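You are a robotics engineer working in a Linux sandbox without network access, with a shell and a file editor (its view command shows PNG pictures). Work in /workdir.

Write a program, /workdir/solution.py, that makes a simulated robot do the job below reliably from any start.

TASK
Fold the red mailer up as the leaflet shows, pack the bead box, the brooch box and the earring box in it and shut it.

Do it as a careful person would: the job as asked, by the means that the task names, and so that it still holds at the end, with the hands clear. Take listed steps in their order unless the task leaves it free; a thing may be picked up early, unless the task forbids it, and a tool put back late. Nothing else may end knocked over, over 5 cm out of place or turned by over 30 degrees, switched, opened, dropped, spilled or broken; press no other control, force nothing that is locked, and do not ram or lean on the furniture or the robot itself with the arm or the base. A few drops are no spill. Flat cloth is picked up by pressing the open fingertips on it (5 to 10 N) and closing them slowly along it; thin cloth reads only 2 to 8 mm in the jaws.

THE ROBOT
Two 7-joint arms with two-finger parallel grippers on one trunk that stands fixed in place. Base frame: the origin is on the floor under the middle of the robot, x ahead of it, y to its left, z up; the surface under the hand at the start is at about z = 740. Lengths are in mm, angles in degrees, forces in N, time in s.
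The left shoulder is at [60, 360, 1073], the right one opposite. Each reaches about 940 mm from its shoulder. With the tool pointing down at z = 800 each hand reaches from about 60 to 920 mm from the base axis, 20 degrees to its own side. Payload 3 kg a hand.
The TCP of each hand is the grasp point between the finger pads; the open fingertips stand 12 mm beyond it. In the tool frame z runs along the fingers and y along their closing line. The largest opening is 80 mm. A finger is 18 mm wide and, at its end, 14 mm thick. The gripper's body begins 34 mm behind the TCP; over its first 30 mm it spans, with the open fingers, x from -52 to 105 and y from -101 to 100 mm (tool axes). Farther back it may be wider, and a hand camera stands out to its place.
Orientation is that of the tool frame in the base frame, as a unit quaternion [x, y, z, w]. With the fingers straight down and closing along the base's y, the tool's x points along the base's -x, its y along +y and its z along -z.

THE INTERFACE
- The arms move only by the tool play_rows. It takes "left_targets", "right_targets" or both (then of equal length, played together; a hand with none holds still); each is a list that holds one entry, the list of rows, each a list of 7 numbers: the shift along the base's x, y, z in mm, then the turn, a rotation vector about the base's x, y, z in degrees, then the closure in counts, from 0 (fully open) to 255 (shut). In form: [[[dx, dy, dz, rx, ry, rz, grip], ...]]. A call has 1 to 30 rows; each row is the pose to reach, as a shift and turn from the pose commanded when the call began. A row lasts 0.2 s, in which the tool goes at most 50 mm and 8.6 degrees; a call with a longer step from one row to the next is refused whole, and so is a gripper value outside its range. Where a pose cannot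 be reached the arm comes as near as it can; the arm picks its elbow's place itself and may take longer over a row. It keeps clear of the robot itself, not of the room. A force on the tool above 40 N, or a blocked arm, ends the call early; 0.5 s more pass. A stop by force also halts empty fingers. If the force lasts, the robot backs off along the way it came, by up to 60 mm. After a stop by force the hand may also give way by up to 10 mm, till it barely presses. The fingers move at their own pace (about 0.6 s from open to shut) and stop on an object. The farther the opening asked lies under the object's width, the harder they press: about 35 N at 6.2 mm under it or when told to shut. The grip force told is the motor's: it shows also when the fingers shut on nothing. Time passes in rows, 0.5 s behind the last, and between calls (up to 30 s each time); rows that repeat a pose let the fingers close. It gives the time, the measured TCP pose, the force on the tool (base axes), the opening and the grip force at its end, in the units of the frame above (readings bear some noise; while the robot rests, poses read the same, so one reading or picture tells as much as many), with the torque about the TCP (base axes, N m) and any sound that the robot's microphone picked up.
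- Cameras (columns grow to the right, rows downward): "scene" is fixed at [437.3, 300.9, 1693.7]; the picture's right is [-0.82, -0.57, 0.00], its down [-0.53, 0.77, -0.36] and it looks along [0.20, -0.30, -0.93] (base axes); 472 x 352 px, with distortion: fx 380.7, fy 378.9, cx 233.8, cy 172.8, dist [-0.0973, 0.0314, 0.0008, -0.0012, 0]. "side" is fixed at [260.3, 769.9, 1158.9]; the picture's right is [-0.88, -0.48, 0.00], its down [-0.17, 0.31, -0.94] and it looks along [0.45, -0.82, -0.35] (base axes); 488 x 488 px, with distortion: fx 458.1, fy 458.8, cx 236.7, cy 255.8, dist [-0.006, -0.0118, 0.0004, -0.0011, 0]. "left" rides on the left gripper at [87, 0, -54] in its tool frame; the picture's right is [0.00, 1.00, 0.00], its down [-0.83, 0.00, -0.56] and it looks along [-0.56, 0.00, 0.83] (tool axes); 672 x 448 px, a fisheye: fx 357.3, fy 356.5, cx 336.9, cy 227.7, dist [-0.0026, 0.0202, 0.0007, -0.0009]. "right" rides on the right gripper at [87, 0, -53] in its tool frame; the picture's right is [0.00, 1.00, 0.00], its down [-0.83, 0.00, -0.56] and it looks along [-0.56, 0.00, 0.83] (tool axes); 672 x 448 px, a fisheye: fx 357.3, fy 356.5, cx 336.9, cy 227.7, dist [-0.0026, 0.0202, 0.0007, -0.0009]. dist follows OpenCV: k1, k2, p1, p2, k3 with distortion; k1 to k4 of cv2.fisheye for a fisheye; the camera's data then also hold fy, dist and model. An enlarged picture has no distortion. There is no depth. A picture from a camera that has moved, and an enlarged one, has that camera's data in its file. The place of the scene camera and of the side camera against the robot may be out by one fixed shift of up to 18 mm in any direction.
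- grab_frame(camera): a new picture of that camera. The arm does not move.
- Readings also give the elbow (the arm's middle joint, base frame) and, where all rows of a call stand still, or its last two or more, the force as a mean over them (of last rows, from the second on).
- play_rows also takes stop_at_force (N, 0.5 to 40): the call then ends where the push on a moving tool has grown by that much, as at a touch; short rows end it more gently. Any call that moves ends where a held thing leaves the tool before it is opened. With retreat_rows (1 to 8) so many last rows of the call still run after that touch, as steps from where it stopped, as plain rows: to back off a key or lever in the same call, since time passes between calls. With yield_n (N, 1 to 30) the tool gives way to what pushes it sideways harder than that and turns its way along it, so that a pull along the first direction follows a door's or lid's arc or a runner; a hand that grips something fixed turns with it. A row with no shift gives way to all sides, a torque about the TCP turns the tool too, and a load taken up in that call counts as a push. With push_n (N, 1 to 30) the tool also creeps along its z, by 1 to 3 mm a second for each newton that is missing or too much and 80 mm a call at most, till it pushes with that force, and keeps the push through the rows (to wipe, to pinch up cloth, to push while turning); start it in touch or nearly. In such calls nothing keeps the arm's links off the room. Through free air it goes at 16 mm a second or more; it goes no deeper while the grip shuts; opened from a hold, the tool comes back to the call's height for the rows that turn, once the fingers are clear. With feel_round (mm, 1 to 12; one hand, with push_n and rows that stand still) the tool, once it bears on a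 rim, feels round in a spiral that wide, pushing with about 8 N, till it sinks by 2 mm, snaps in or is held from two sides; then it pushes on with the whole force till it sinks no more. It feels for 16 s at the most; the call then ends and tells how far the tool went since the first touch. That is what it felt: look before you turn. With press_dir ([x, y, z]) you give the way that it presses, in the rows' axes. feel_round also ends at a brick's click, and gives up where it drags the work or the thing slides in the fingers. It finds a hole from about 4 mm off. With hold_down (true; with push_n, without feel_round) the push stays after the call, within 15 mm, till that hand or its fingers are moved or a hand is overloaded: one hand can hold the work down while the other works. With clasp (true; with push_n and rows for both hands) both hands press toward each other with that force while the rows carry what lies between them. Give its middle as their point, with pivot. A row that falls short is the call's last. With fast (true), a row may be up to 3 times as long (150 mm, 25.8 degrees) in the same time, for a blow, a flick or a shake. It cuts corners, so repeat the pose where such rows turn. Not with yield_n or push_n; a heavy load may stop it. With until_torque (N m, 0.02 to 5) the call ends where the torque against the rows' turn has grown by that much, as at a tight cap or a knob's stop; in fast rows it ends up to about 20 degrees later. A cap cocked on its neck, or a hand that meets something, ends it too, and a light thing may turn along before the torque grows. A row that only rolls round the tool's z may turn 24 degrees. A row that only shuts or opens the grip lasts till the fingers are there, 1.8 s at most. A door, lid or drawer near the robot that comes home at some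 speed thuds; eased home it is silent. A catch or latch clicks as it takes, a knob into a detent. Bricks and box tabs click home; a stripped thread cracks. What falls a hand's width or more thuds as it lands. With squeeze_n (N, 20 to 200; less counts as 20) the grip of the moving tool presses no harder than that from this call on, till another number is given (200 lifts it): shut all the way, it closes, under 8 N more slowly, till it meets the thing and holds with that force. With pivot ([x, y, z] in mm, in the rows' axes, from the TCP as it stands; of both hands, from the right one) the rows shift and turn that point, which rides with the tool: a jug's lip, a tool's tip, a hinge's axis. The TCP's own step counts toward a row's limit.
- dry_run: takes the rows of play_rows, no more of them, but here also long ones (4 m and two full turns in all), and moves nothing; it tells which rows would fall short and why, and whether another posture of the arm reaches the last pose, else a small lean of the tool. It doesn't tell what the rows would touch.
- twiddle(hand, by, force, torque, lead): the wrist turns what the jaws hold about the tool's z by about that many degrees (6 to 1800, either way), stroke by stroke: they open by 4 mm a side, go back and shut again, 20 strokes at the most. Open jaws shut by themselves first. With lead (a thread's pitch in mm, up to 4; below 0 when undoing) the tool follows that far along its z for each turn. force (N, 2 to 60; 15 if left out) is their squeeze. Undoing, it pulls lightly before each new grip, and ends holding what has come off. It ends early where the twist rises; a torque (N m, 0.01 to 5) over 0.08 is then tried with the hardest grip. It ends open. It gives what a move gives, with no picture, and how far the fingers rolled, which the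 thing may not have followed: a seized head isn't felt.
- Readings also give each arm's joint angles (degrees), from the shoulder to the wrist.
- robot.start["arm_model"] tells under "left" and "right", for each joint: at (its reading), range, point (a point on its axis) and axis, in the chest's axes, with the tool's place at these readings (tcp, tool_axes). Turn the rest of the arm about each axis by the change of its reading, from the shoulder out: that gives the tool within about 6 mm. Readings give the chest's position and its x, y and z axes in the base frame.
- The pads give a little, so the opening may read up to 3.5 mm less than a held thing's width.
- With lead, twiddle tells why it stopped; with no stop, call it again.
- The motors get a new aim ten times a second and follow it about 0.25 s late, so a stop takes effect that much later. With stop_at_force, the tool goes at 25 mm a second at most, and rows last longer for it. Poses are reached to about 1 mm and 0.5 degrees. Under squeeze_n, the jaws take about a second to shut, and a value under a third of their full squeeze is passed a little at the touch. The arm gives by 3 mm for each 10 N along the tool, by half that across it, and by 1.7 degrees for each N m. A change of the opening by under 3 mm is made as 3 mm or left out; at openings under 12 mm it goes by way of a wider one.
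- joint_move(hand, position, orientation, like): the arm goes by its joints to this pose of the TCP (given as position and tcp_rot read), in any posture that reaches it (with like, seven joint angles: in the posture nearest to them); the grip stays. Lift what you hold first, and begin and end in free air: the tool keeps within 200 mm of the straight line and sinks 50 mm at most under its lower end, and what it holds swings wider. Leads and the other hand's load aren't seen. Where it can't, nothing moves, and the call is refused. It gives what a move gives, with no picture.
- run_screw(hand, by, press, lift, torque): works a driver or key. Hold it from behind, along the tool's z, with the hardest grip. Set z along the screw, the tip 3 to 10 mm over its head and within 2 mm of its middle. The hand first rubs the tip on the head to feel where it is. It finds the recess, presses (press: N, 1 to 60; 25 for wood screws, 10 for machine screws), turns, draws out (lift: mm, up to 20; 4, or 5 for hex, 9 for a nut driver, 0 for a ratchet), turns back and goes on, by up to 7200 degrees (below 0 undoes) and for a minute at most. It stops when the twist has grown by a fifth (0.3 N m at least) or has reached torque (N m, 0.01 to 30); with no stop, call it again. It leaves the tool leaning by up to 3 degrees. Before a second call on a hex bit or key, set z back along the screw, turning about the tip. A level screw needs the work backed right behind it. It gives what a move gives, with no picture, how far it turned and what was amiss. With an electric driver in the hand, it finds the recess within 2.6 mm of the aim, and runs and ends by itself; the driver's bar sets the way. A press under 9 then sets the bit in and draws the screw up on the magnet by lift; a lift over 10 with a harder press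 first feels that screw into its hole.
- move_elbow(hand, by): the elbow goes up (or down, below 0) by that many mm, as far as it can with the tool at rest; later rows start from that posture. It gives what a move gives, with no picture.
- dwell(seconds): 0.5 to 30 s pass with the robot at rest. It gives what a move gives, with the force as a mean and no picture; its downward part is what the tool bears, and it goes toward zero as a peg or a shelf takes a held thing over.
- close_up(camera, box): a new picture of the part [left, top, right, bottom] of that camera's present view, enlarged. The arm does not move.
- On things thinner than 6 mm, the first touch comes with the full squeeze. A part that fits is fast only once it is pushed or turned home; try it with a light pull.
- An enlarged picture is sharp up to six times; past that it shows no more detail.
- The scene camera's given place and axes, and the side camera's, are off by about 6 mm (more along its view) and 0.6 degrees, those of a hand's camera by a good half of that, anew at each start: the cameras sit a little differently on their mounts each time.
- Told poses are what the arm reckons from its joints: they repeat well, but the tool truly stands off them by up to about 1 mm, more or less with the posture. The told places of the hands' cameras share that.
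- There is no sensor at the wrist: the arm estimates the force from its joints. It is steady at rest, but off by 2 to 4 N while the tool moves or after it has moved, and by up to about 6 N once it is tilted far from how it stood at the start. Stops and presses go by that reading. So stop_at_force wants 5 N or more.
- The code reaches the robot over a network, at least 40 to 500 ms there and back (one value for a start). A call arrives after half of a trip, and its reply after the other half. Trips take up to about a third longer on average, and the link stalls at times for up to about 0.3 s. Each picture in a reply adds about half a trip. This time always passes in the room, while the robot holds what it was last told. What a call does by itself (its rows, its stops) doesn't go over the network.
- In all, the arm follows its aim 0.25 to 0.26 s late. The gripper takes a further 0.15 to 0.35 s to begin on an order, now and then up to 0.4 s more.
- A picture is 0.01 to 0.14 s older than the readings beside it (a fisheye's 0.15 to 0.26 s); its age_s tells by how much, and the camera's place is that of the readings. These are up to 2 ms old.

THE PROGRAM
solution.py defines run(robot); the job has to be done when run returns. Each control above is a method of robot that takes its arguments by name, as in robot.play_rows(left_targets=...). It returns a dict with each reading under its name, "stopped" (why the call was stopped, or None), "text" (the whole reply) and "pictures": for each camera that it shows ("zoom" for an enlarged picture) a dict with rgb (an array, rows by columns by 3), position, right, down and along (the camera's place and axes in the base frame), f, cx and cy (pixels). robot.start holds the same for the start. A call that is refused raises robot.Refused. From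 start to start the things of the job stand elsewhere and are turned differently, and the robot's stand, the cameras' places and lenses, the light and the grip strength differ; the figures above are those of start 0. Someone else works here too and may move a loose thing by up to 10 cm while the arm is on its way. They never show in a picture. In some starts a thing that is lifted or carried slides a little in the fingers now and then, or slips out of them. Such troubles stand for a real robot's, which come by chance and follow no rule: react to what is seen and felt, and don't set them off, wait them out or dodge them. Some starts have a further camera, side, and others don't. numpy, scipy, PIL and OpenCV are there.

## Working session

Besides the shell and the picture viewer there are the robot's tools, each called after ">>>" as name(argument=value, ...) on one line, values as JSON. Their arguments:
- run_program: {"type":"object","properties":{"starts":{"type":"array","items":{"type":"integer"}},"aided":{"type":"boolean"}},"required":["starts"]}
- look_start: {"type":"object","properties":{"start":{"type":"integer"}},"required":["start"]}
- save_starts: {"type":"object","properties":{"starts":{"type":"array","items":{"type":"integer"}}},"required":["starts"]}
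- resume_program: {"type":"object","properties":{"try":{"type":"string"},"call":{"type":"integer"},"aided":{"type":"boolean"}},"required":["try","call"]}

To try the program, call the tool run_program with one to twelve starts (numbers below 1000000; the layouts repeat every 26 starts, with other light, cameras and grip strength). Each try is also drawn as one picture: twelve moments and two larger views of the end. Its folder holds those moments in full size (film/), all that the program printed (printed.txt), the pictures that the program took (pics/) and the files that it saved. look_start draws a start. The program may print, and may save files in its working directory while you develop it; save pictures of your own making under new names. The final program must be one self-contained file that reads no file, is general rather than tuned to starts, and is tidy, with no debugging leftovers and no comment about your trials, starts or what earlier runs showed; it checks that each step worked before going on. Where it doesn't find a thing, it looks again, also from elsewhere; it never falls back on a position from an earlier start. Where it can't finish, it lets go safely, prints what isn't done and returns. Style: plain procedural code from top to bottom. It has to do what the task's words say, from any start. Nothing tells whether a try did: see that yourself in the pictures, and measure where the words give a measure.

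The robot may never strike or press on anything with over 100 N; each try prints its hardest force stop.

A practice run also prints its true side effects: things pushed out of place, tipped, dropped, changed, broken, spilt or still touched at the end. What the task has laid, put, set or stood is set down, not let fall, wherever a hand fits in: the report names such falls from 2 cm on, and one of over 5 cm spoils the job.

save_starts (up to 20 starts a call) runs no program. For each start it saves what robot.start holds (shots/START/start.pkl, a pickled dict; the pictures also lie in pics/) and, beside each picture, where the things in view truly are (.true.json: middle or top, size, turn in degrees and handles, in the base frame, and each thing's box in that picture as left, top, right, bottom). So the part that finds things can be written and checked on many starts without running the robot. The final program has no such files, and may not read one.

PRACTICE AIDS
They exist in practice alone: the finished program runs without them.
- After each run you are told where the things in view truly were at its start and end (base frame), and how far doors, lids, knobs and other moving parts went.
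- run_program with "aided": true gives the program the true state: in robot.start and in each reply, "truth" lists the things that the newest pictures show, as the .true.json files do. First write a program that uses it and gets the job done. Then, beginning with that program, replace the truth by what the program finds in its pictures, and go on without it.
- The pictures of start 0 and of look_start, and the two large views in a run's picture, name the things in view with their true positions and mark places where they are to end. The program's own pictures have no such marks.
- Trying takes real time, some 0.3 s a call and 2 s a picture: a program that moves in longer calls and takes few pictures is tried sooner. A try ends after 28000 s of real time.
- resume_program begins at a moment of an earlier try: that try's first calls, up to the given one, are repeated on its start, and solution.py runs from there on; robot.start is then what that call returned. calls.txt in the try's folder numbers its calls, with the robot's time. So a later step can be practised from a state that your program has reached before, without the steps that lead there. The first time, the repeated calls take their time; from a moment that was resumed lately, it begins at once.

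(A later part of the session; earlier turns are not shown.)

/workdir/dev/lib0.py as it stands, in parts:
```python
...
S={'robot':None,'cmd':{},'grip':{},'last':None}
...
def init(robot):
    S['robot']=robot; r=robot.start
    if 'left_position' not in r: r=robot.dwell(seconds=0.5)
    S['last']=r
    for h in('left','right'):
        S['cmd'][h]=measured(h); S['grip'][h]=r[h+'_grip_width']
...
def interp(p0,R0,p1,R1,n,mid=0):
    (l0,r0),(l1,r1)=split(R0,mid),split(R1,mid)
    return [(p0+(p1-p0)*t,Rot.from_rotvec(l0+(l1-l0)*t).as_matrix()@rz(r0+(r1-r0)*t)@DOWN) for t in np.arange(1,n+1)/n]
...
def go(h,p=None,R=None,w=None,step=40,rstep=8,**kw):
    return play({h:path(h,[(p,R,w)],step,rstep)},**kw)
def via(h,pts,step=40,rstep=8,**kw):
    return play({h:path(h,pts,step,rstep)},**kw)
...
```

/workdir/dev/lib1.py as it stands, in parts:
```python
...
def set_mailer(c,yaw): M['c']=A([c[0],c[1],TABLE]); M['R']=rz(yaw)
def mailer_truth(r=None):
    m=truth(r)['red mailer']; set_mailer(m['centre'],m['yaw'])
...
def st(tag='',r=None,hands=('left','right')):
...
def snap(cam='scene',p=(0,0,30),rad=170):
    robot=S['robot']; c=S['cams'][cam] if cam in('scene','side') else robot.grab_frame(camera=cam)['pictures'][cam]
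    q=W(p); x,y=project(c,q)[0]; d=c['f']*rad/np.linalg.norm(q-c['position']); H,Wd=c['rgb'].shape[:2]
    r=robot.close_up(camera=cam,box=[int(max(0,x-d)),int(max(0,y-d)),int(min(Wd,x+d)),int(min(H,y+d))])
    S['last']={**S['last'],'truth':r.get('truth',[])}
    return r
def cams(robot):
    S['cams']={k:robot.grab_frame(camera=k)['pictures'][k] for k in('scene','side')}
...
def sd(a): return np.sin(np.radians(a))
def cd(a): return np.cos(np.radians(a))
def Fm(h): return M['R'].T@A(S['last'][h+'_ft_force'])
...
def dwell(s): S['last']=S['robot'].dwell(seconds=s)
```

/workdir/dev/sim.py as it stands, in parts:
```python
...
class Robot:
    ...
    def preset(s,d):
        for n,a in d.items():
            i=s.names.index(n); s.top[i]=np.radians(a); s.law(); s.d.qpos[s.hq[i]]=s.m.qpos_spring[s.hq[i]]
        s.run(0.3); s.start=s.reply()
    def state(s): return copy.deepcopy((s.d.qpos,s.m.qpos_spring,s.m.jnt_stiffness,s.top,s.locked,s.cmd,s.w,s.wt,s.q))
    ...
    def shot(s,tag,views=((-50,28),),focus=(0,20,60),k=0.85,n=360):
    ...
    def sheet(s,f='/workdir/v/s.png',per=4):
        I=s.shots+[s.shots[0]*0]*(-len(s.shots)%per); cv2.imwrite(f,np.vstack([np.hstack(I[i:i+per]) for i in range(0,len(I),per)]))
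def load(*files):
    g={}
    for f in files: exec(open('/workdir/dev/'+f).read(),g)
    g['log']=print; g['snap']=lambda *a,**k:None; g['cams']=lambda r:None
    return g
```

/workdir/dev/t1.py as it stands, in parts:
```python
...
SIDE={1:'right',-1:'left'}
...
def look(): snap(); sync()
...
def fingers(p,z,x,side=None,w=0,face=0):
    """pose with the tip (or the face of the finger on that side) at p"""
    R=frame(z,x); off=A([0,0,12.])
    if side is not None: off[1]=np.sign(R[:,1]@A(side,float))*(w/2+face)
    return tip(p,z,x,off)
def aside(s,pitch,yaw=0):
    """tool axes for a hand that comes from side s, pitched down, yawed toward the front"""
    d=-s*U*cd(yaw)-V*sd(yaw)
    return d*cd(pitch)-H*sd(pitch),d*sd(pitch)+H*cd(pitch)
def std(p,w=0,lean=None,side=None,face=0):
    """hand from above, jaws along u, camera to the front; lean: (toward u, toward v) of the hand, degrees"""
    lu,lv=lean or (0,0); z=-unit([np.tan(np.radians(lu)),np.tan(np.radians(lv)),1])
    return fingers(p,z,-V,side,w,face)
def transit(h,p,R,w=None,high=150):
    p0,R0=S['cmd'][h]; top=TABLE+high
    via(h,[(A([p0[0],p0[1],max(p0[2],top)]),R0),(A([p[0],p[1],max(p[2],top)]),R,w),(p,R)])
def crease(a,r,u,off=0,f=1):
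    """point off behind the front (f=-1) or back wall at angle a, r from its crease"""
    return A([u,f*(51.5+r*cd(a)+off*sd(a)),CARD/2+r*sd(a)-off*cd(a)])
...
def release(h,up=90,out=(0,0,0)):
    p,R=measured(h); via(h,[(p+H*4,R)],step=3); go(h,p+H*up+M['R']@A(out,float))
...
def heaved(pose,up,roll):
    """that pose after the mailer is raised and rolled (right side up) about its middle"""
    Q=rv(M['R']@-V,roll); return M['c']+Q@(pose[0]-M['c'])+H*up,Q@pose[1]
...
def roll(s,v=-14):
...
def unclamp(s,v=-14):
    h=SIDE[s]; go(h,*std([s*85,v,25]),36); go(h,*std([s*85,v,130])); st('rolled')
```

```bash
cd /workdir/dev; cat > t5.py <<'EOF'
def grip_front(s,a,u,r=40,lean=0):
    """pose of the hand from side s that holds the front wall at angle a"""
    down=V*cd(a)-H*sd(a)
    return fingers(crease(a,r,u,0,-1),down*cd(lean)-s*U*sd(lean),s*U)
def pinch_front(s,a,u,lean=0):
    h=SIDE[s]; transit(h,*grip_front(s,a,u,85,lean),40); go(h,*grip_front(s,a,u,40,lean),step=15); go(h,w=0); st('pinched',hands=[h])
def raise_flap(s,a=70):
    h,g=SIDE[s],SIDE[-s]; u=-s*45
    at=lambda t,r=105:fingers([s*(88.3+r*cd(t)+5*sd(t)),-30,1.35+r*sd(t)-7*cd(t)],*aside(s,np.interp(t,(12,40,90),(30,15,25))))
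    pinch_front(-s,a,u,18); transit(h,*fingers([s*255,-30,26],*aside(s,30)),0)
    p,R=grip_front(-s,90,u,40,18); go(g,p,R,step=8,rstep=5); st('F90',hands=[g])
    go(g,*heaved((p,R),28,s*9),step=15,rstep=4); st('heaved',hands=[g])
    go(h,*at(18),step=20); shot('under'); go(g,p-H*1,R,step=10,rstep=3); st('on shelf')
    via(h,[at(t) for t in(30,45,60,75,85,95)],step=14); st('flap up'); shot('flap up')
    via(h,[at(70),at(45,125),at(40,165)],step=25); st('flap rest',hands=[h])
EOF
cat > l6.py <<'EOF'
import sim,time,pickle,re,sys
g=sim.load('lib0.py','lib1.py','t1.py','t5.py'); globals().update(g)
r=sim.Robot((600,-150),-90,ik=True); r.preset({'front wall':137,'back wall':141,**{s+e:145 for s in('left','right') for e in(' front ear',' back ear')}}); init(r); mailer_truth(r.start)
raise_flap(1); pickle.dump((r.state(),S['cmd'],S['grip']),open('B.pkl','wb')); roll(1); unclamp(1)
r.sheet(per=5)
EOF
python3 l6.py 2>&1 | cut -c1-190
```

```text
  ! 4.6 hands near 21 ('body', 'body')
pinched t6 l:-45,-65,39 F0,0,0 w3  M0,0,1 y-90 F=70 B=72 Lfe=76 Lbe=76 Rfe=76 Rbe=76
F90 t12 l:-45,-52,41 F-0,-0,0 w3  M-0,0,1 y-90 F=90 B=72 Lfe=76 Lbe=76 Rfe=76 Rbe=76
heaved t14 l:-51,-52,62 F0,-0,0 w3  M-0,-0,23 y-90 F=84 B=71 Lfe=76 Lbe=76 Lo=4 Rfe=76 Rbe=76
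on shelf t16 l:-45,-51,42 F0,-0,6 w3 r:190,-30,27 F1,-0,-1 w0  M1,0,3 y-90 F=90 B=72 Lfe=76 Lbe=76 Rfe=76 Rbe=76 Ro=14 Rt=6 Ri=5
flap up t19 l:-45,-51,42 F-1,2,7 w3 r:85,-30,106 F2,0,-1 w-0  M2,1,5 y-90 F=89 B=70 Lfe=76 Lbe=76 Rfe=90 Rbe=90 Ro=90 Rt=4
flap rest t21 r:218,-30,102 F0,0,0 w-0  M1,0,2 y-90 F=90 B=72 Lfe=76 Lbe=76 Rfe=85 Rbe=76 Ro=44
roll t27 r:175,-14,65 F0,0,-0 w-0  M0,0,1 y-90 F=90 B=72 Lfe=76 Lbe=76 Rfe=85 Rbe=76 Ro=48
roll t28 r:144,-14,79 F1,0,0 w10  M0,0,1 y-90 F=90 B=71 Lfe=76 Lbe=76 Rfe=87 Rbe=79 Ro=65
roll t29 r:126,-14,80 F1,0,-0 w30  M0,0,2 y-90 F=90 B=70 Lfe=76 Lbe=76 Rfe=88 Rbe=85 Ro=79
roll t30 r:114,-14,75 F1,0,0 w50  M0,0,1 y-90 F=90 B=70 Lfe=76 Lbe=76 Rfe=89 Rbe=89 Ro=90
roll t31 r:97,-14,67 F5,1,1 w55  M-1,0,1 y-90 F=90 B=70 Lfe=76 Lbe=76 Rfe=90 Rbe=90 Ro=91 Rt=22 Ri=12
roll t32 r:77,-14,69 F6,0,1 w52  M-1,1,2 y-90 F=90 B=70 Lfe=76 Lbe=76 Rfe=90 Rbe=92 Ro=91 Rt=43 Ri=11
roll t33 r:71,-14,62 F5,-0,3 w50  M-1,1,1 y-90 F=90 B=70 Lfe=76 Lbe=76 Rfe=90 Rbe=93 Ro=91 Rt=64 Ri=12
  ! 34.0 hands near 21 ('blk', 'body')
roll t34 r:69,-14,55 F4,-0,6 w46  M-1,1,1 y-90 F=90 B=70 Lfe=76 Lbe=76 Rfe=90 Rbe=95 Ro=91 Rt=73 Ri=26
  ! 35.3 hands near 1 ('blk', 'body')
roll t35 r:69,-14,48 F1,0,5 w44  M-1,1,1 y-90 F=90 B=69 Lfe=76 Lbe=76 Rfe=90 Rbe=96 Ro=90 Rt=75 Ri=46
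  ! 36.4 hands near 2 ('blk', 'body')
roll t36 r:71,-14,26 F1,0,5 w40  M-1,1,1 y-90 F=90 B=69 Lfe=76 Lbe=76 Rfe=89 Rbe=88 Ro=88 Rt=74 Ri=71
  ! 37.3 hands near 6 ('blk', 'body')
w24 t37 r:78,-14,26 F-0,-0,4 w25  M-1,1,1 y-90 F=90 B=69 Lfe=76 Lbe=76 Rfe=89 Rbe=88 Ro=88 Rt=70 Ri=90
  ! 38.2 hands near 7 ('blk', 'body')
w14 t38 r:83,-14,26 F-2,-0,3 w15  M-1,1,1 y-90 F=90 B=69 Lfe=76 Lbe=76 Rfe=89 Rbe=89 Ro=89 Rt=69 Ri=105
  ! 39.1 click right hands near 7 ('blk', 'body')
w6 t39 r:86,-14,26 F-7,-2,2 w9  M0,1,1 y-90 F=90 B=69 Lfe=76 Lbe=76 Rfe=89 Rbe=89 Ro=89 Rt=85 Ri=96
  ! 40.4 hands near 8 ('blk', 'body')
down t40 r:86,-14,25 F-6,-1,20 w9  M0,1,1 y-90 F=90 B=69 Lfe=76 Lbe=76 Rfe=89 Rbe=90 Ro=89 Rt=86 Ri=96
  ! 41.1 hands near 7 ('blk', 'body')
  ! 42.2 hands near 6 ('blk', 'body')
rolled t42 l:-45,-51,41 F-0,0,1 w3 r:85,-14,130 F0,-0,0 w36  M-0,0,1 y-90 F=90 B=68 Lfe=76 Lbe=76 Rfe=89 Rbe=90 Ro=89 Rt=83 Ri=89
```

View /workdir/v/s.png

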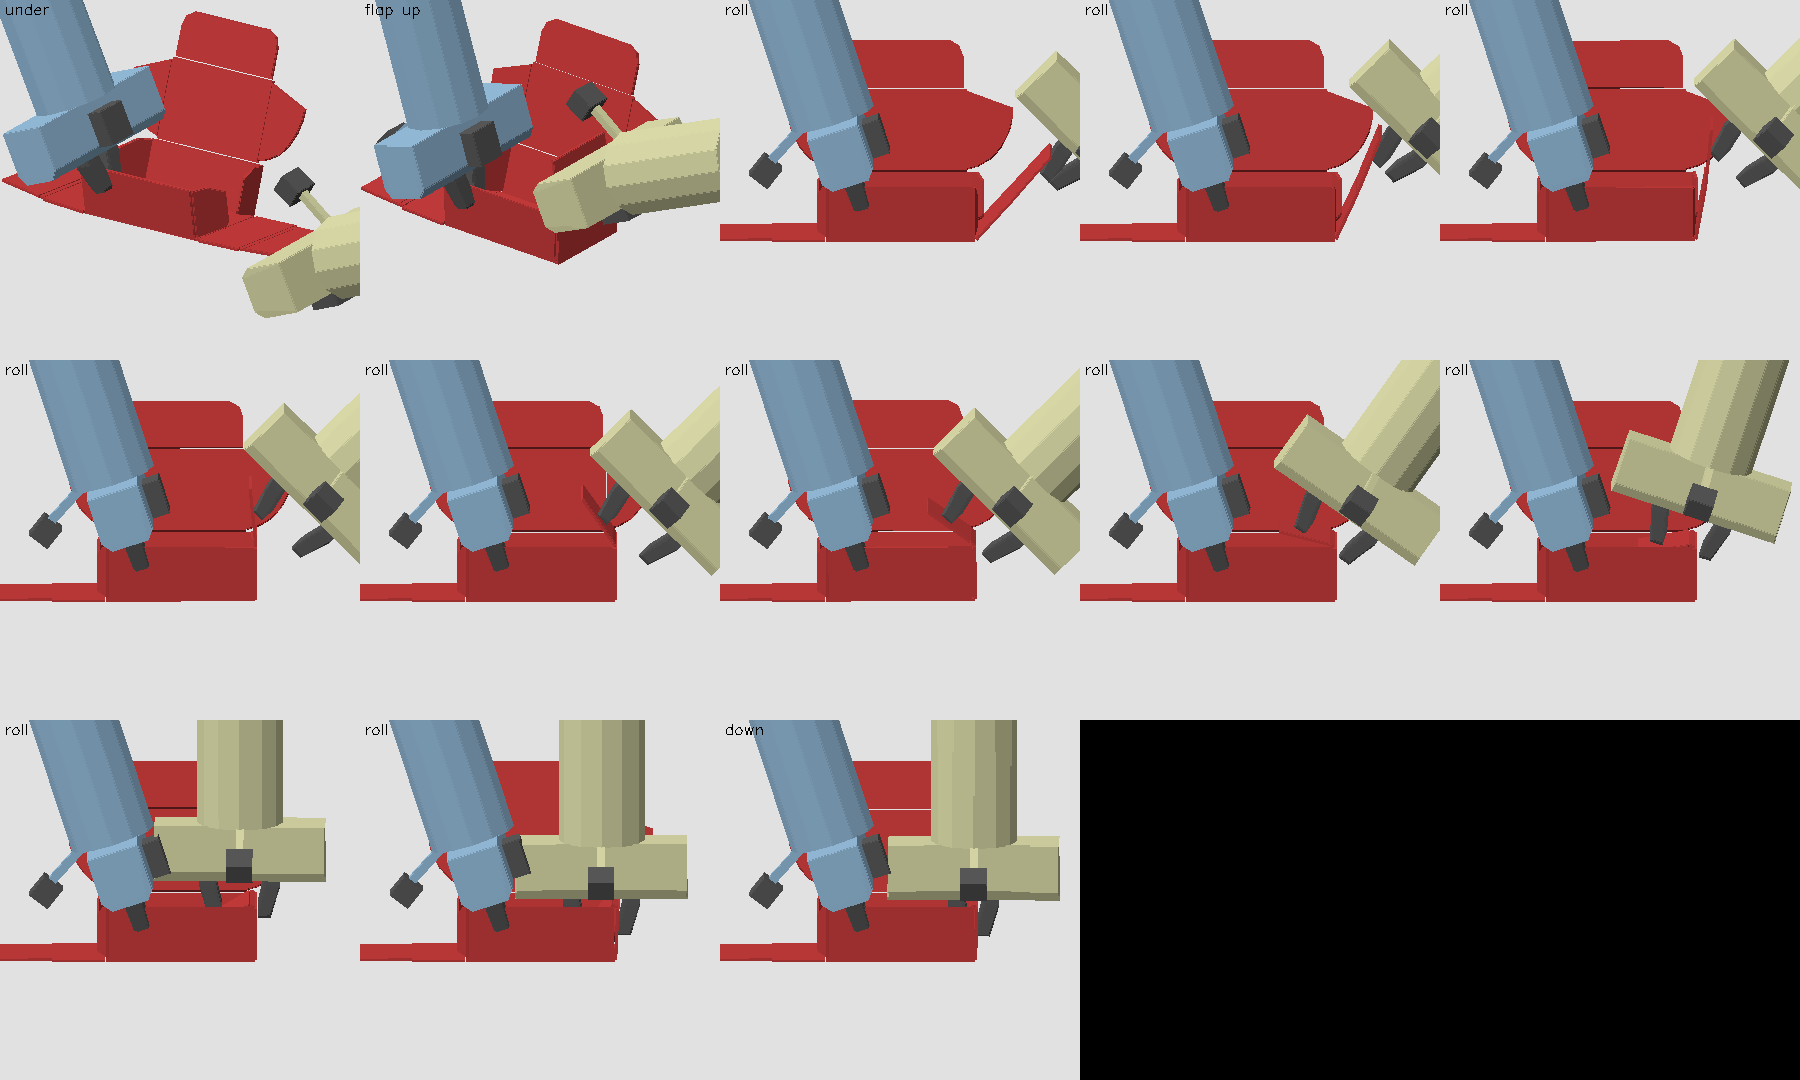

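```bash
cd /workdir/dev; sed -i 's/u=-s\*45/u=-s*60/; s/,18)/,24)/g' t5.py; grep -n "24)" t5.py | cut -c1-150; awk '{print $1,$2,$3,$4,$5}' ../runs/017_start9/calls.txt | sed -n 40,62p | cut -c1-80
cat > e5.py <<'EOF'
def run(robot):
    init(robot); cams(robot); set_mailer((599,-132),-87); look(); st('start')
    release('left',out=(-40,0,0)); look()
    raise_flap(1,63); look(); st('seen')
    go('left',*grip_front(-1,72,-60,40,24),step=8,rstep=5)
    roll(1); snap('side'); st('seen')
    go('left',*grip_front(-1,90,-60,40,24),step=4,rstep=3); st('F90')
    p,R=S['cmd']['right']; go('right',p-H*3,step=1.5); st('down')
    unclamp(1); go('left',w=40); st('free'); go('left',*grip_front(-1,80,-60,120,24)); st('free')
    robot.grab_frame(camera='right'); snap('side'); st('end')
EOF
./mk.sh lib0.py lib1.py t1.py t5.py e5.py; cat mk.sh last.sh
```

```text
10:    pinch_front(-s,a,u,24); transit(h,*fingers([s*255,-30,26],*aside(s,30)),0)
11:    p,R=grip_front(-s,90,u,40,24); go(g,p,R,step=8,rstep=5); st('F90',hands=[g])
40 57.0 s play_rows 
41 58.8 s play_rows 
42 59.0 s close_up 
43 61.1 s play_rows 
44 64.6 s play_rows 
45 66.5 s play_rows 
46 66.6 s close_up 
47 69.0 s play_rows 
48 70.9 s play_rows 
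49 71.8 s play_rows 
50 72.6 s play_rows 
51 73.5 s play_rows 
52 74.4 s play_rows 
53 75.3 s play_rows 
54 77.2 s play_rows 
55 80.7 s play_rows 
56 82.3 s play_rows 
57 82.5 s close_up 
58 84.5 s play_rows 
59 87.8 s play_rows 
60 89.6 s play_rows 
61 91.2 s play_rows 
62 92.5 s play_rows 
#!/bin/bash
cd /workdir/dev; cat "$@" > ../solution.py
#!/bin/bash
d=$(ls -d /workdir/runs/* | tail -1); echo $d; cat $d/log.txt | cut -c1-${1:-260}
```

>>> resume_program(try="017_start9", call=46, aided=true)

```text
start 9: the program ran to its end; ended at 134 s after 42 calls; force stops 2, the hardest at 51 N; side effects: none; picture: runs/018_start9/film.png
truly, at the start (base frame, mm): red mailer middle [593.0, -130.0, 741.0], turned -87.0 degrees; bead box middle [564.0, 173.0, 754.0], turned 173.0 degrees; red mailer inside top [597.0, -130.0, 743.0], turned -87.0 degrees; brooch box middle [580.0, 250.0, 754.0], turned 168.0 degrees; earring box middle [596.0, 326.0, 754.0], turned 164.0 degrees; red mailer right back ear middle [680.0, -234.0, 741.0], turned to 0.0 degrees (shut 90.0, open 0.0); red mailer right outer wall middle [599.0, -250.0, 741.0], turned to -0.0 degrees (shut 90.0, open 0.0); red mailer back wall middle [677.0, -126.0, 741.0], turned to -0.0 degrees (shut 90.0, open 0.0); red mailer right wall top middle [601.0, -285.0, 741.0], turned to -0.0 degrees (shut 90.0, open 0.0); red mailer right inner wall middle [603.0, -319.0, 741.0], turned to -0.0 degrees (shut 90.0, open 0.0); red mailer right lid wing middle [762.0, -222.0, 741.0], turned to 0.0 degrees (shut 90.0, open 0.0); red mailer right front ear middle [517.0, -242.0, 741.0], turned to -0.0 degrees (shut 90.0, open 0.0); red mailer lid middle [758.0, -122.0, 741.0], turned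 to -0.0 degrees (shut 90.0, open 0.0); red mailer front wall middle [511.0, -134.0, 741.0], turned to 0.0 degrees (shut 90.0, open 0.0); red mailer left back ear middle [670.0, -19.0, 741.0], turned to 0.0 degrees (shut 90.0, open 0.0); red mailer left outer wall middle [588.0, -10.0, 741.0], turned to -0.0 degrees (shut 90.0, open 0.0)
truly, at the end (base frame, mm): red mailer middle [600.0, -135.0, 742.0], turned -88.0 degrees; bead box middle [564.0, 173.0, 754.0], turned 173.0 degrees; red mailer inside top [604.0, -135.0, 743.0], turned -88.0 degrees; brooch box middle [580.0, 250.0, 754.0], turned 168.0 degrees; earring box middle [596.0, 326.0, 754.0], turned 164.0 degrees; red mailer right inner wall middle [603.0, -227.0, 808.0], turned to 71.5 degrees (shut 90.0, open 0.0); red mailer right wall top middle [604.0, -257.0, 798.0], turned to 39.2 degrees (shut 90.0, open 0.0); red mailer right front ear middle [561.0, -224.0, 778.0], turned to 80.8 degrees (shut 90.0, open 0.0); red mailer left front ear middle [534.0, -29.0, 769.0], turned to -1.2 degrees (shut 90.0, open 0.0); red mailer right outer wall middle [603.0, -240.0, 768.0], turned to 56.9 degrees (shut 90.0, open 0.0); red mailer front wall middle [537.0, -137.0, 771.0], turned to 68.5 degrees (shut 90.0, open 0.0); red mailer left outer wall middle [597.0, -15.0, 742.0], turned to 0.1 degrees (shut 90.0, open 0.0); red mailer right back ear middle [685.0, -240.0, 742.0], turned to 1.2 degrees (shut 90.0, open 0.0); red mailer left wall top middle [596.0, 20.0, 742.0], turned to 0.8 degrees (shut 90.0, open 0.0); red mailer back wall middle [683.0, -132.0, 741.0], turned to 0.1 degrees (shut 90.0, open 0.0); red mailer left inner wall middle [595.0, 54.0, 743.0], turned to 0.9 degrees (shut 90.0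, open 0.0)
truly, parts that move: red mailer right back ear turns from 90 (shut) to 0 (open) degrees: 0 at the start, 0 to 1.2 on the way, 1.2 at the end; red mailer right outer wall turns from 90 (shut) to 0 (open) degrees: -0 at the start, -0 to 104.1 on the way, 56.9 at the end; red mailer back wall turns from 90 (shut) to 0 (open) degrees: -0 at the start, -0.1 to 0.8 on the way, 0.1 at the end; red mailer right wall top turns from 90 (shut) to 0 (open) degrees: -0 at the start, -0 to 78.3 on the way, 39.2 at the end; red mailer right inner wall turns from 90 (shut) to 0 (open) degrees: -0 at the start, -0 to 123.4 on the way, 71.5 at the end; red mailer right lid wing turns from 90 (shut) to 0 (open) degrees: 0 at the start, 0 to 0.1 on the way, 0.1 at the end; red mailer right front ear turns from 90 (shut) to 0 (open) degrees: -0 at the start, -1.4 to 148.7 on the way, 80.8 at the end; red mailer lid turns from 90 (shut) to 0 (open) degrees: -0 at the start, -0 to -0 on the way, -0 at the end
```

```bash
cd /workdir/dev; ./last.sh 200
```

```text
/workdir/runs/018_start9
start t67 l:-149,1,8 F-2,-0,23 w77 r:91,-21,94 F-2,1,-1 w0  M0,0,2 y-87 F=63 Rfe=76
pinched t81 l:-60,-72,29 F-3,-0,3 w3  M-0,-5,2 y-87 F=62 Rfe=75
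F90 t88 l:-60,-54,33 F-0,-2,3 w3  M2,-3,2 y-88 F=89 Rfe=75
heaved t89 l:-65,-55,49 F-1,-1,-2 w3  M1,-4,25 y-88 F=87 Rfe=75
on shelf t92 l:-59,-54,34 F-2,-1,7 w3 r:190,-30,26 F1,3,-1 w0  M2,-3,2 y-88 F=89 Rfe=75 Ro=15 Rt=8 Ri=7
flap up t96 l:-59,-53,34 F-0,-1,5 w3 r:85,-29,106 F2,2,1 w0  M2,-2,2 y-88 F=89 Rfe=90 Ro=90 Rt=7 Ri=6
flap rest t98 r:218,-29,102 F1,3,1 w0  M2,-2,2 y-88 F=89 Rfe=84 Ro=41
seen t98 l:-61,-51,34 F-1,-0,4 w3 r:216,-25,102 F1,3,1 w0  M-0,0,2 y-88 F=89 Rfe=84 Ro=41
roll t106 r:175,-14,65 F1,1,1 w0  M2,-7,2 y-88 F=71 Rfe=76 Ro=47
roll t107 r:143,-13,78 F1,1,1 w10  M2,-6,2 y-88 F=71 Rfe=80 Ro=67
roll t108 r:126,-14,79 F3,2,0 w30  M2,-6,2 y-88 F=71 Rfe=86 Ro=81
roll t109 r:114,-14,74 F3,1,1 w50  M2,-6,2 y-88 F=71 Rfe=90 Ro=90 Rt=6 Ri=4
roll t111 r:96,-13,68 F4,0,4 w55  M2,-6,1 y-88 F=71 Rfe=112 Ro=97 Rt=13 Ri=10
roll t113 r:76,-13,68 F4,1,0 w52  M1,-5,2 y-88 F=70 Rfe=146 Ro=104 Rt=16 Ri=12
roll t114 r:70,-13,62 F1,-1,5 w49  M0,-5,1 y-88 F=70 Rfe=142 Ro=103 Rt=45 Ri=12
roll t116 r:69,-13,54 F0,-0,3 w46  M0,-5,1 y-88 F=70 Rfe=136 Ro=102 Rt=78 Ri=10
roll t118 r:67,-12,55 F-0,-5,19 w42  M1,-5,1 y-88 F=71 Rfe=136 Ro=102 Rt=70 Ri=31
  ! 119.4 stopped in row 3 (right hand): the force on the tool passed its limit at 51 N (the readings are from after the stop); the commanded pose is now the measured one
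roll t119 r:67,-11,56 F-2,1,4 w40  M0,-5,1 y-88 F=70 Rfe=124 Ro=99 Rt=70 Ri=33
  ! 120.4 stopped in row 2 (right hand): the force on the tool passed its limit at 43 N (the readings are from after the stop); the commanded pose is now the measured one
w24 t120 r:68,-9,54 F-1,0,3 w39  M3,-3,1 y-88 F=69 Rfe=116 Ro=97 Rt=40 Ri=74
  ! 122.3 stopped in row 2 (right hand): the held thing left the tool; the commanded pose is now the measured one
w14 t122 r:83,-14,28 F-0,1,1 w16  M1,-4,2 y-88 F=70 Rfe=90 Ro=90 Rt=48 Ri=121
w6 t124 r:86,-13,27 F-2,1,4 w9  M0,-4,2 y-88 F=70 Rfe=90 Ro=90 Rt=56 Ri=123
down t125 r:86,-13,27 F-3,-4,17 w9  M0,-4,2 y-88 F=69 Rfe=90 Ro=90 Rt=57 Ri=123
seen t125 l:-60,-65,32 F-2,-1,-2 w3 r:86,-13,27 F-3,-4,17 w9  M0,-4,2 y-88 F=69 Rfe=90 Ro=90 Rt=57 Ri=123
F90 t128 l:-62,-55,32 F-8,-9,-3 w9 r:87,-9,27 F-0,6,12 w9  M3,5,3 y-91 F=69 Rfe=90 Ro=90 Rt=57 Ri=122
  ! off right 12.1
down t129 l:-62,-55,32 F-7,-9,-4 w9 r:87,-9,27 F-0,5,18 w9  M3,5,3 y-91 F=69 Rfe=90 Ro=90 Rt=57 Ri=122
rolled t131 l:-60,-53,34 F-1,-1,-2 w3 r:84,-19,119 F-2,1,-1 w36  M2,-2,2 y-88 F=88 Rfe=85 Ro=57 Rt=39 Ri=72
free t132 l:-60,-53,33 F-0,-1,-2 w40 r:84,-19,119 F-2,1,-1 w36  M2,-2,2 y-88 F=69 Rfe=81 Ro=57 Rt=39 Ri=72
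free t134 l:-59,-74,111 F-1,-1,-2 w40 r:84,-19,119 F-1,1,-1 w36  M2,-2,2 y-88 F=68 Rfe=81 Ro=57 Rt=39 Ri=72
end t134 l:-59,-74,111 F-1,-1,-2 w40 r:84,-19,119 F-1,1,-1 w36  M2,-2,2 y-88 F=68 Rfe=81 Ro=57 Rt=39 Ri=72
```

```bash
cd /workdir; grep -l dwell runs/*/solution.py | tr '\n' ' '; for r in 006 007 008 009 010 011 012 013; do grep -h -E "(F|B)=1[3-9][0-9]" runs/${r}_*/log.txt runs/${r}_*/printed.txt 2>/dev/null | cut -c1-140 | head -5; done; awk '{print $1,$2,$4}' runs/017_start9/calls.txt | sed -n 33,42p | tr '\n' ';'
cd dev; cat > e6.py <<'EOF'
def run(robot):
    init(robot); cams(robot); set_mailer((599,-130),-89); look(); st('start')
    h='right'; ln=(12,-5); u=30
    at=lambda a,r,off=7:std(crease(a,r,u,off,-1),0,ln)
    def back(tag): via(h,[at(110,52),at(80,55,15),std([u,-100,90],0,ln)],step=25); st(tag,hands=[h]); dwell(3); st(tag,hands=[h])
    def again(a): via(h,[std([u,-105,45],0,ln),at(90,48),at(112,44),at(125,44),at(a,44)],step=12); st('deep',hands=[h])
    back('first')
    again(144); back('second')
    again(144); dwell(10); st('held',hands=[h]); back('10 s')
    again(144); dwell(30); st('held',hands=[h]); back('30 s')
    again(144)
    for a in(148,152,156,160,164):
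        go(h,*at(a,44),step=2); st(f'a{a}',hands=[h])
        if np.linalg.norm(Fm(h))>28: break
    back('hard')
EOF
./mk.sh lib0.py lib1.py t1.py t5.py e6.py
```

```text
runs/004_start9/solution.py runs/005_start9/solution.py runs/006_start9/solution.py runs/007_start9/solution.py runs/008_start9/solution.py runs/009_start9/solution.py runs/010_start9/solution.py runs/011_start9/solution.py runs/012_start9/solution.py runs/013_start9/solution.py runs/014_start9/solution.py runs/015_start2/solution.py runs/016_start9/solution.py runs/017_start9/solution.py runs/018_start9/solution.py 33 44.1 play_rows;34 46.0 play_rows;35 47.0 play_rows;36 47.9 play_rows;37 48.1 close_up;38 52.2 play_rows;39 54.9 play_rows;40 57.0 play_rows;41 58.8 play_rows;42 59.0 close_up;
```

>>> resume_program(try="017_start9", call=40, aided=true)

```text
start 9: the program ran to its end; ended at 145 s after 24 calls; force stops 0; side effects: order box left side is still touched; order box left roll is still touched; picture: runs/019_start9/film.png
truly, at the start (base frame, mm): red mailer middle [593.0, -130.0, 741.0], turned -87.0 degrees; bead box middle [564.0, 173.0, 754.0], turned 173.0 degrees; red mailer inside top [597.0, -130.0, 743.0], turned -87.0 degrees; brooch box middle [580.0, 250.0, 754.0], turned 168.0 degrees; earring box middle [596.0, 326.0, 754.0], turned 164.0 degrees; red mailer right back ear middle [680.0, -234.0, 741.0], turned to 0.0 degrees (shut 90.0, open 0.0); red mailer right outer wall middle [599.0, -250.0, 741.0], turned to -0.0 degrees (shut 90.0, open 0.0); red mailer back wall middle [677.0, -126.0, 741.0], turned to -0.0 degrees (shut 90.0, open 0.0); red mailer right wall top middle [601.0, -285.0, 741.0], turned to -0.0 degrees (shut 90.0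, open 0.0); red mailer right inner wall middle [603.0, -319.0, 741.0], turned to -0.0 degrees (shut 90.0, open 0.0); red mailer right lid wing middle [762.0, -222.0, 741.0], turned to 0.0 degrees (shut 90.0, open 0.0); red mailer right front ear middle [517.0, -242.0, 741.0], turned to -0.0 degrees (shut 90.0, open 0.0); red mailer lid middle [758.0, -122.0, 741.0], turned to -0.0 degrees (shut 90.0, open 0.0); red mailer front wall middle [511.0, -134.0, 741.0], turned to 0.0 degrees (shut 90.0, open 0.0); red mailer left back ear middle [670.0, -19.0, 741.0], turned to 0.0 degrees (shut 90.0, open 0.0); red mailer left outer wall middle [588.0, -10.0, 741.0], turned to -0.0 degrees (shut 90.0, open 0.0)
truly, at the end (base frame, mm): red mailer middle [615.0, -130.0, 742.0], turned -84.0 degrees; bead box middle [564.0, 173.0, 754.0], turned 173.0 degrees; red mailer inside top [619.0, -130.0, 743.0], turned -84.0 degrees; brooch box middle [580.0, 250.0, 754.0], turned 168.0 degrees; earring box middle [596.0, 326.0, 754.0], turned 164.0 degrees; red mailer left wall top middle [600.0, 24.0, 741.0], turned to -0.1 degrees (shut 90.0, open 0.0); red mailer left outer wall middle [604.0, -11.0, 741.0], turned to -0.1 degrees (shut 90.0, open 0.0); red mailer left inner wall middle [597.0, 58.0, 741.0], turned to 0.3 degrees (shut 90.0, open 0.0); red mailer left front ear middle [548.0, -29.0, 771.0], turned to -8.3 degrees (shut 90.0, open 0.0); red mailer front wall middle [562.0, -136.0, 773.0], turned to 86.4 degrees (shut 90.0, open 0.0); red mailer left back ear middle [686.0, -15.0, 742.0], turned to 0.2 degrees (shut 90.0, open 0.0); red mailer right front ear middle [569.0, -243.0, 771.0], turned to -8.3 degrees (shut 90.0, open 0.0); red mailer left lid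 wing middle [769.0, -15.0, 742.0], turned to 0.2 degrees (shut 90.0, open 0.0); red mailer right outer wall middle [627.0, -250.0, 742.0], turned to 0.4 degrees (shut 90.0, open 0.0); red mailer back wall middle [698.0, -122.0, 742.0], turned to -0.0 degrees (shut 90.0, open 0.0); red mailer right wall top middle [630.0, -285.0, 742.0], turned to -0.0 degrees (shut 90.0, open 0.0)
truly, parts that move: red mailer right back ear turns from 90 (shut) to 0 (open) degrees: 0 at the start, 0 to 0.3 on the way, 0.3 at the end; red mailer right outer wall turns from 90 (shut) to 0 (open) degrees: -0 at the start, -0 to 0.6 on the way, 0.4 at the end; red mailer back wall turns from 90 (shut) to 0 (open) degrees: -0 at the start, -0 to -0 on the way, -0 at the end; red mailer right wall top turns from 90 (shut) to 0 (open) degrees: -0 at the start, -0 to -0 on the way, -0 at the end; red mailer right inner wall turns from 90 (shut) to 0 (open) degrees: -0 at the start, -0 to -0 on the way, -0 at the end; red mailer right lid wing turns from 90 (shut) to 0 (open) degrees: 0 at the start, 0 to 0.1 on the way, 0.1 at the end; red mailer right front ear turns from 90 (shut) to 0 (open) degrees: -0 at the start, -25.6 to -0 on the way, -8.3 at the end; red mailer lid turns from 90 (shut) to 0 (open) degrees: -0 at the start, -0 to -0 on the way, -0 at the end
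```

```bash
cd /workdir/dev; ./last.sh 200
```

```text
/workdir/runs/019_start9
start t57 l:-149,1,8 F-2,-0,23 w77 r:29,-30,34 F0,-8,2 w0  M0,0,1 y-87 F=136
first t59 r:30,-99,88 F-1,1,-3 w0  M0,-1,2 y-87 F=71
first t63 r:30,-99,88 F-1,1,-2 w0  M0,-1,2 y-87 F=71
deep t66 r:29,-20,35 F-2,-7,7 w0  M-1,4,1 y-86 F=139 Lfe=-5 Rfe=-4
second t68 r:30,-99,89 F-1,2,0 w0  M-1,4,2 y-86 F=75
second t72 r:30,-99,89 F-1,1,0 w0  M-1,3,2 y-86 F=75
deep t75 r:29,-21,33 F-1,-8,6 w0  M-1,5,1 y-85 F=138 Lfe=-4
held t86 r:29,-20,33 F-1,-6,5 w0  M-1,5,2 y-85 F=139 Lfe=-6 Rfe=-6
10 s t88 r:30,-99,89 F-2,2,-1 w0  M-1,5,2 y-86 F=83
10 s t91 r:30,-98,89 F-2,2,-1 w0  M-1,5,2 y-86 F=83
deep t95 r:29,-21,32 F-2,-7,4 w0  M-1,5,1 y-85 F=138 Lfe=-4
held t125 r:29,-20,32 F-2,-5,4 w0  M-0,6,2 y-85 F=139 Lfe=-6 Rfe=-6
30 s t127 r:30,-99,88 F-3,2,-1 w0  M-0,6,2 y-85 F=83
30 s t131 r:30,-99,88 F-2,2,-1 w0  M-1,5,2 y-85 F=83
deep t134 r:29,-21,32 F-2,-7,4 w0  M-0,6,1 y-85 F=138 Lfe=-4
a148 t135 r:29,-19,31 F-3,-8,5 w0  M-0,7,1 y-85 F=140 Lfe=-7 Rfe=-6
a152 t136 r:29,-16,30 F-3,-8,8 w0  M-0,8,1 y-85 F=142 Lfe=-10 Rfe=-10
a156 t137 r:29,-15,29 F-3,-10,10 w0  M-1,8,1 y-85 F=145 Lfe=-16 Rfe=-16
a160 t138 r:28,-12,28 F-3,-9,13 w0  M-1,9,1 y-84 F=146 Lfe=-20 Rfe=-20
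a164 t140 r:28,-11,27 F-3,-11,18 w0  M-1,9,1 y-84 F=148 Lfe=-26 Rfe=-26
hard t142 r:29,-99,88 F-1,2,-1 w0  M-1,8,2 y-84 F=86 Lfe=-8 Rfe=-8
hard t145 r:30,-99,88 F-1,2,-1 w0  M-1,8,2 y-84 F=86 Lfe=-8 Rfe=-8
```

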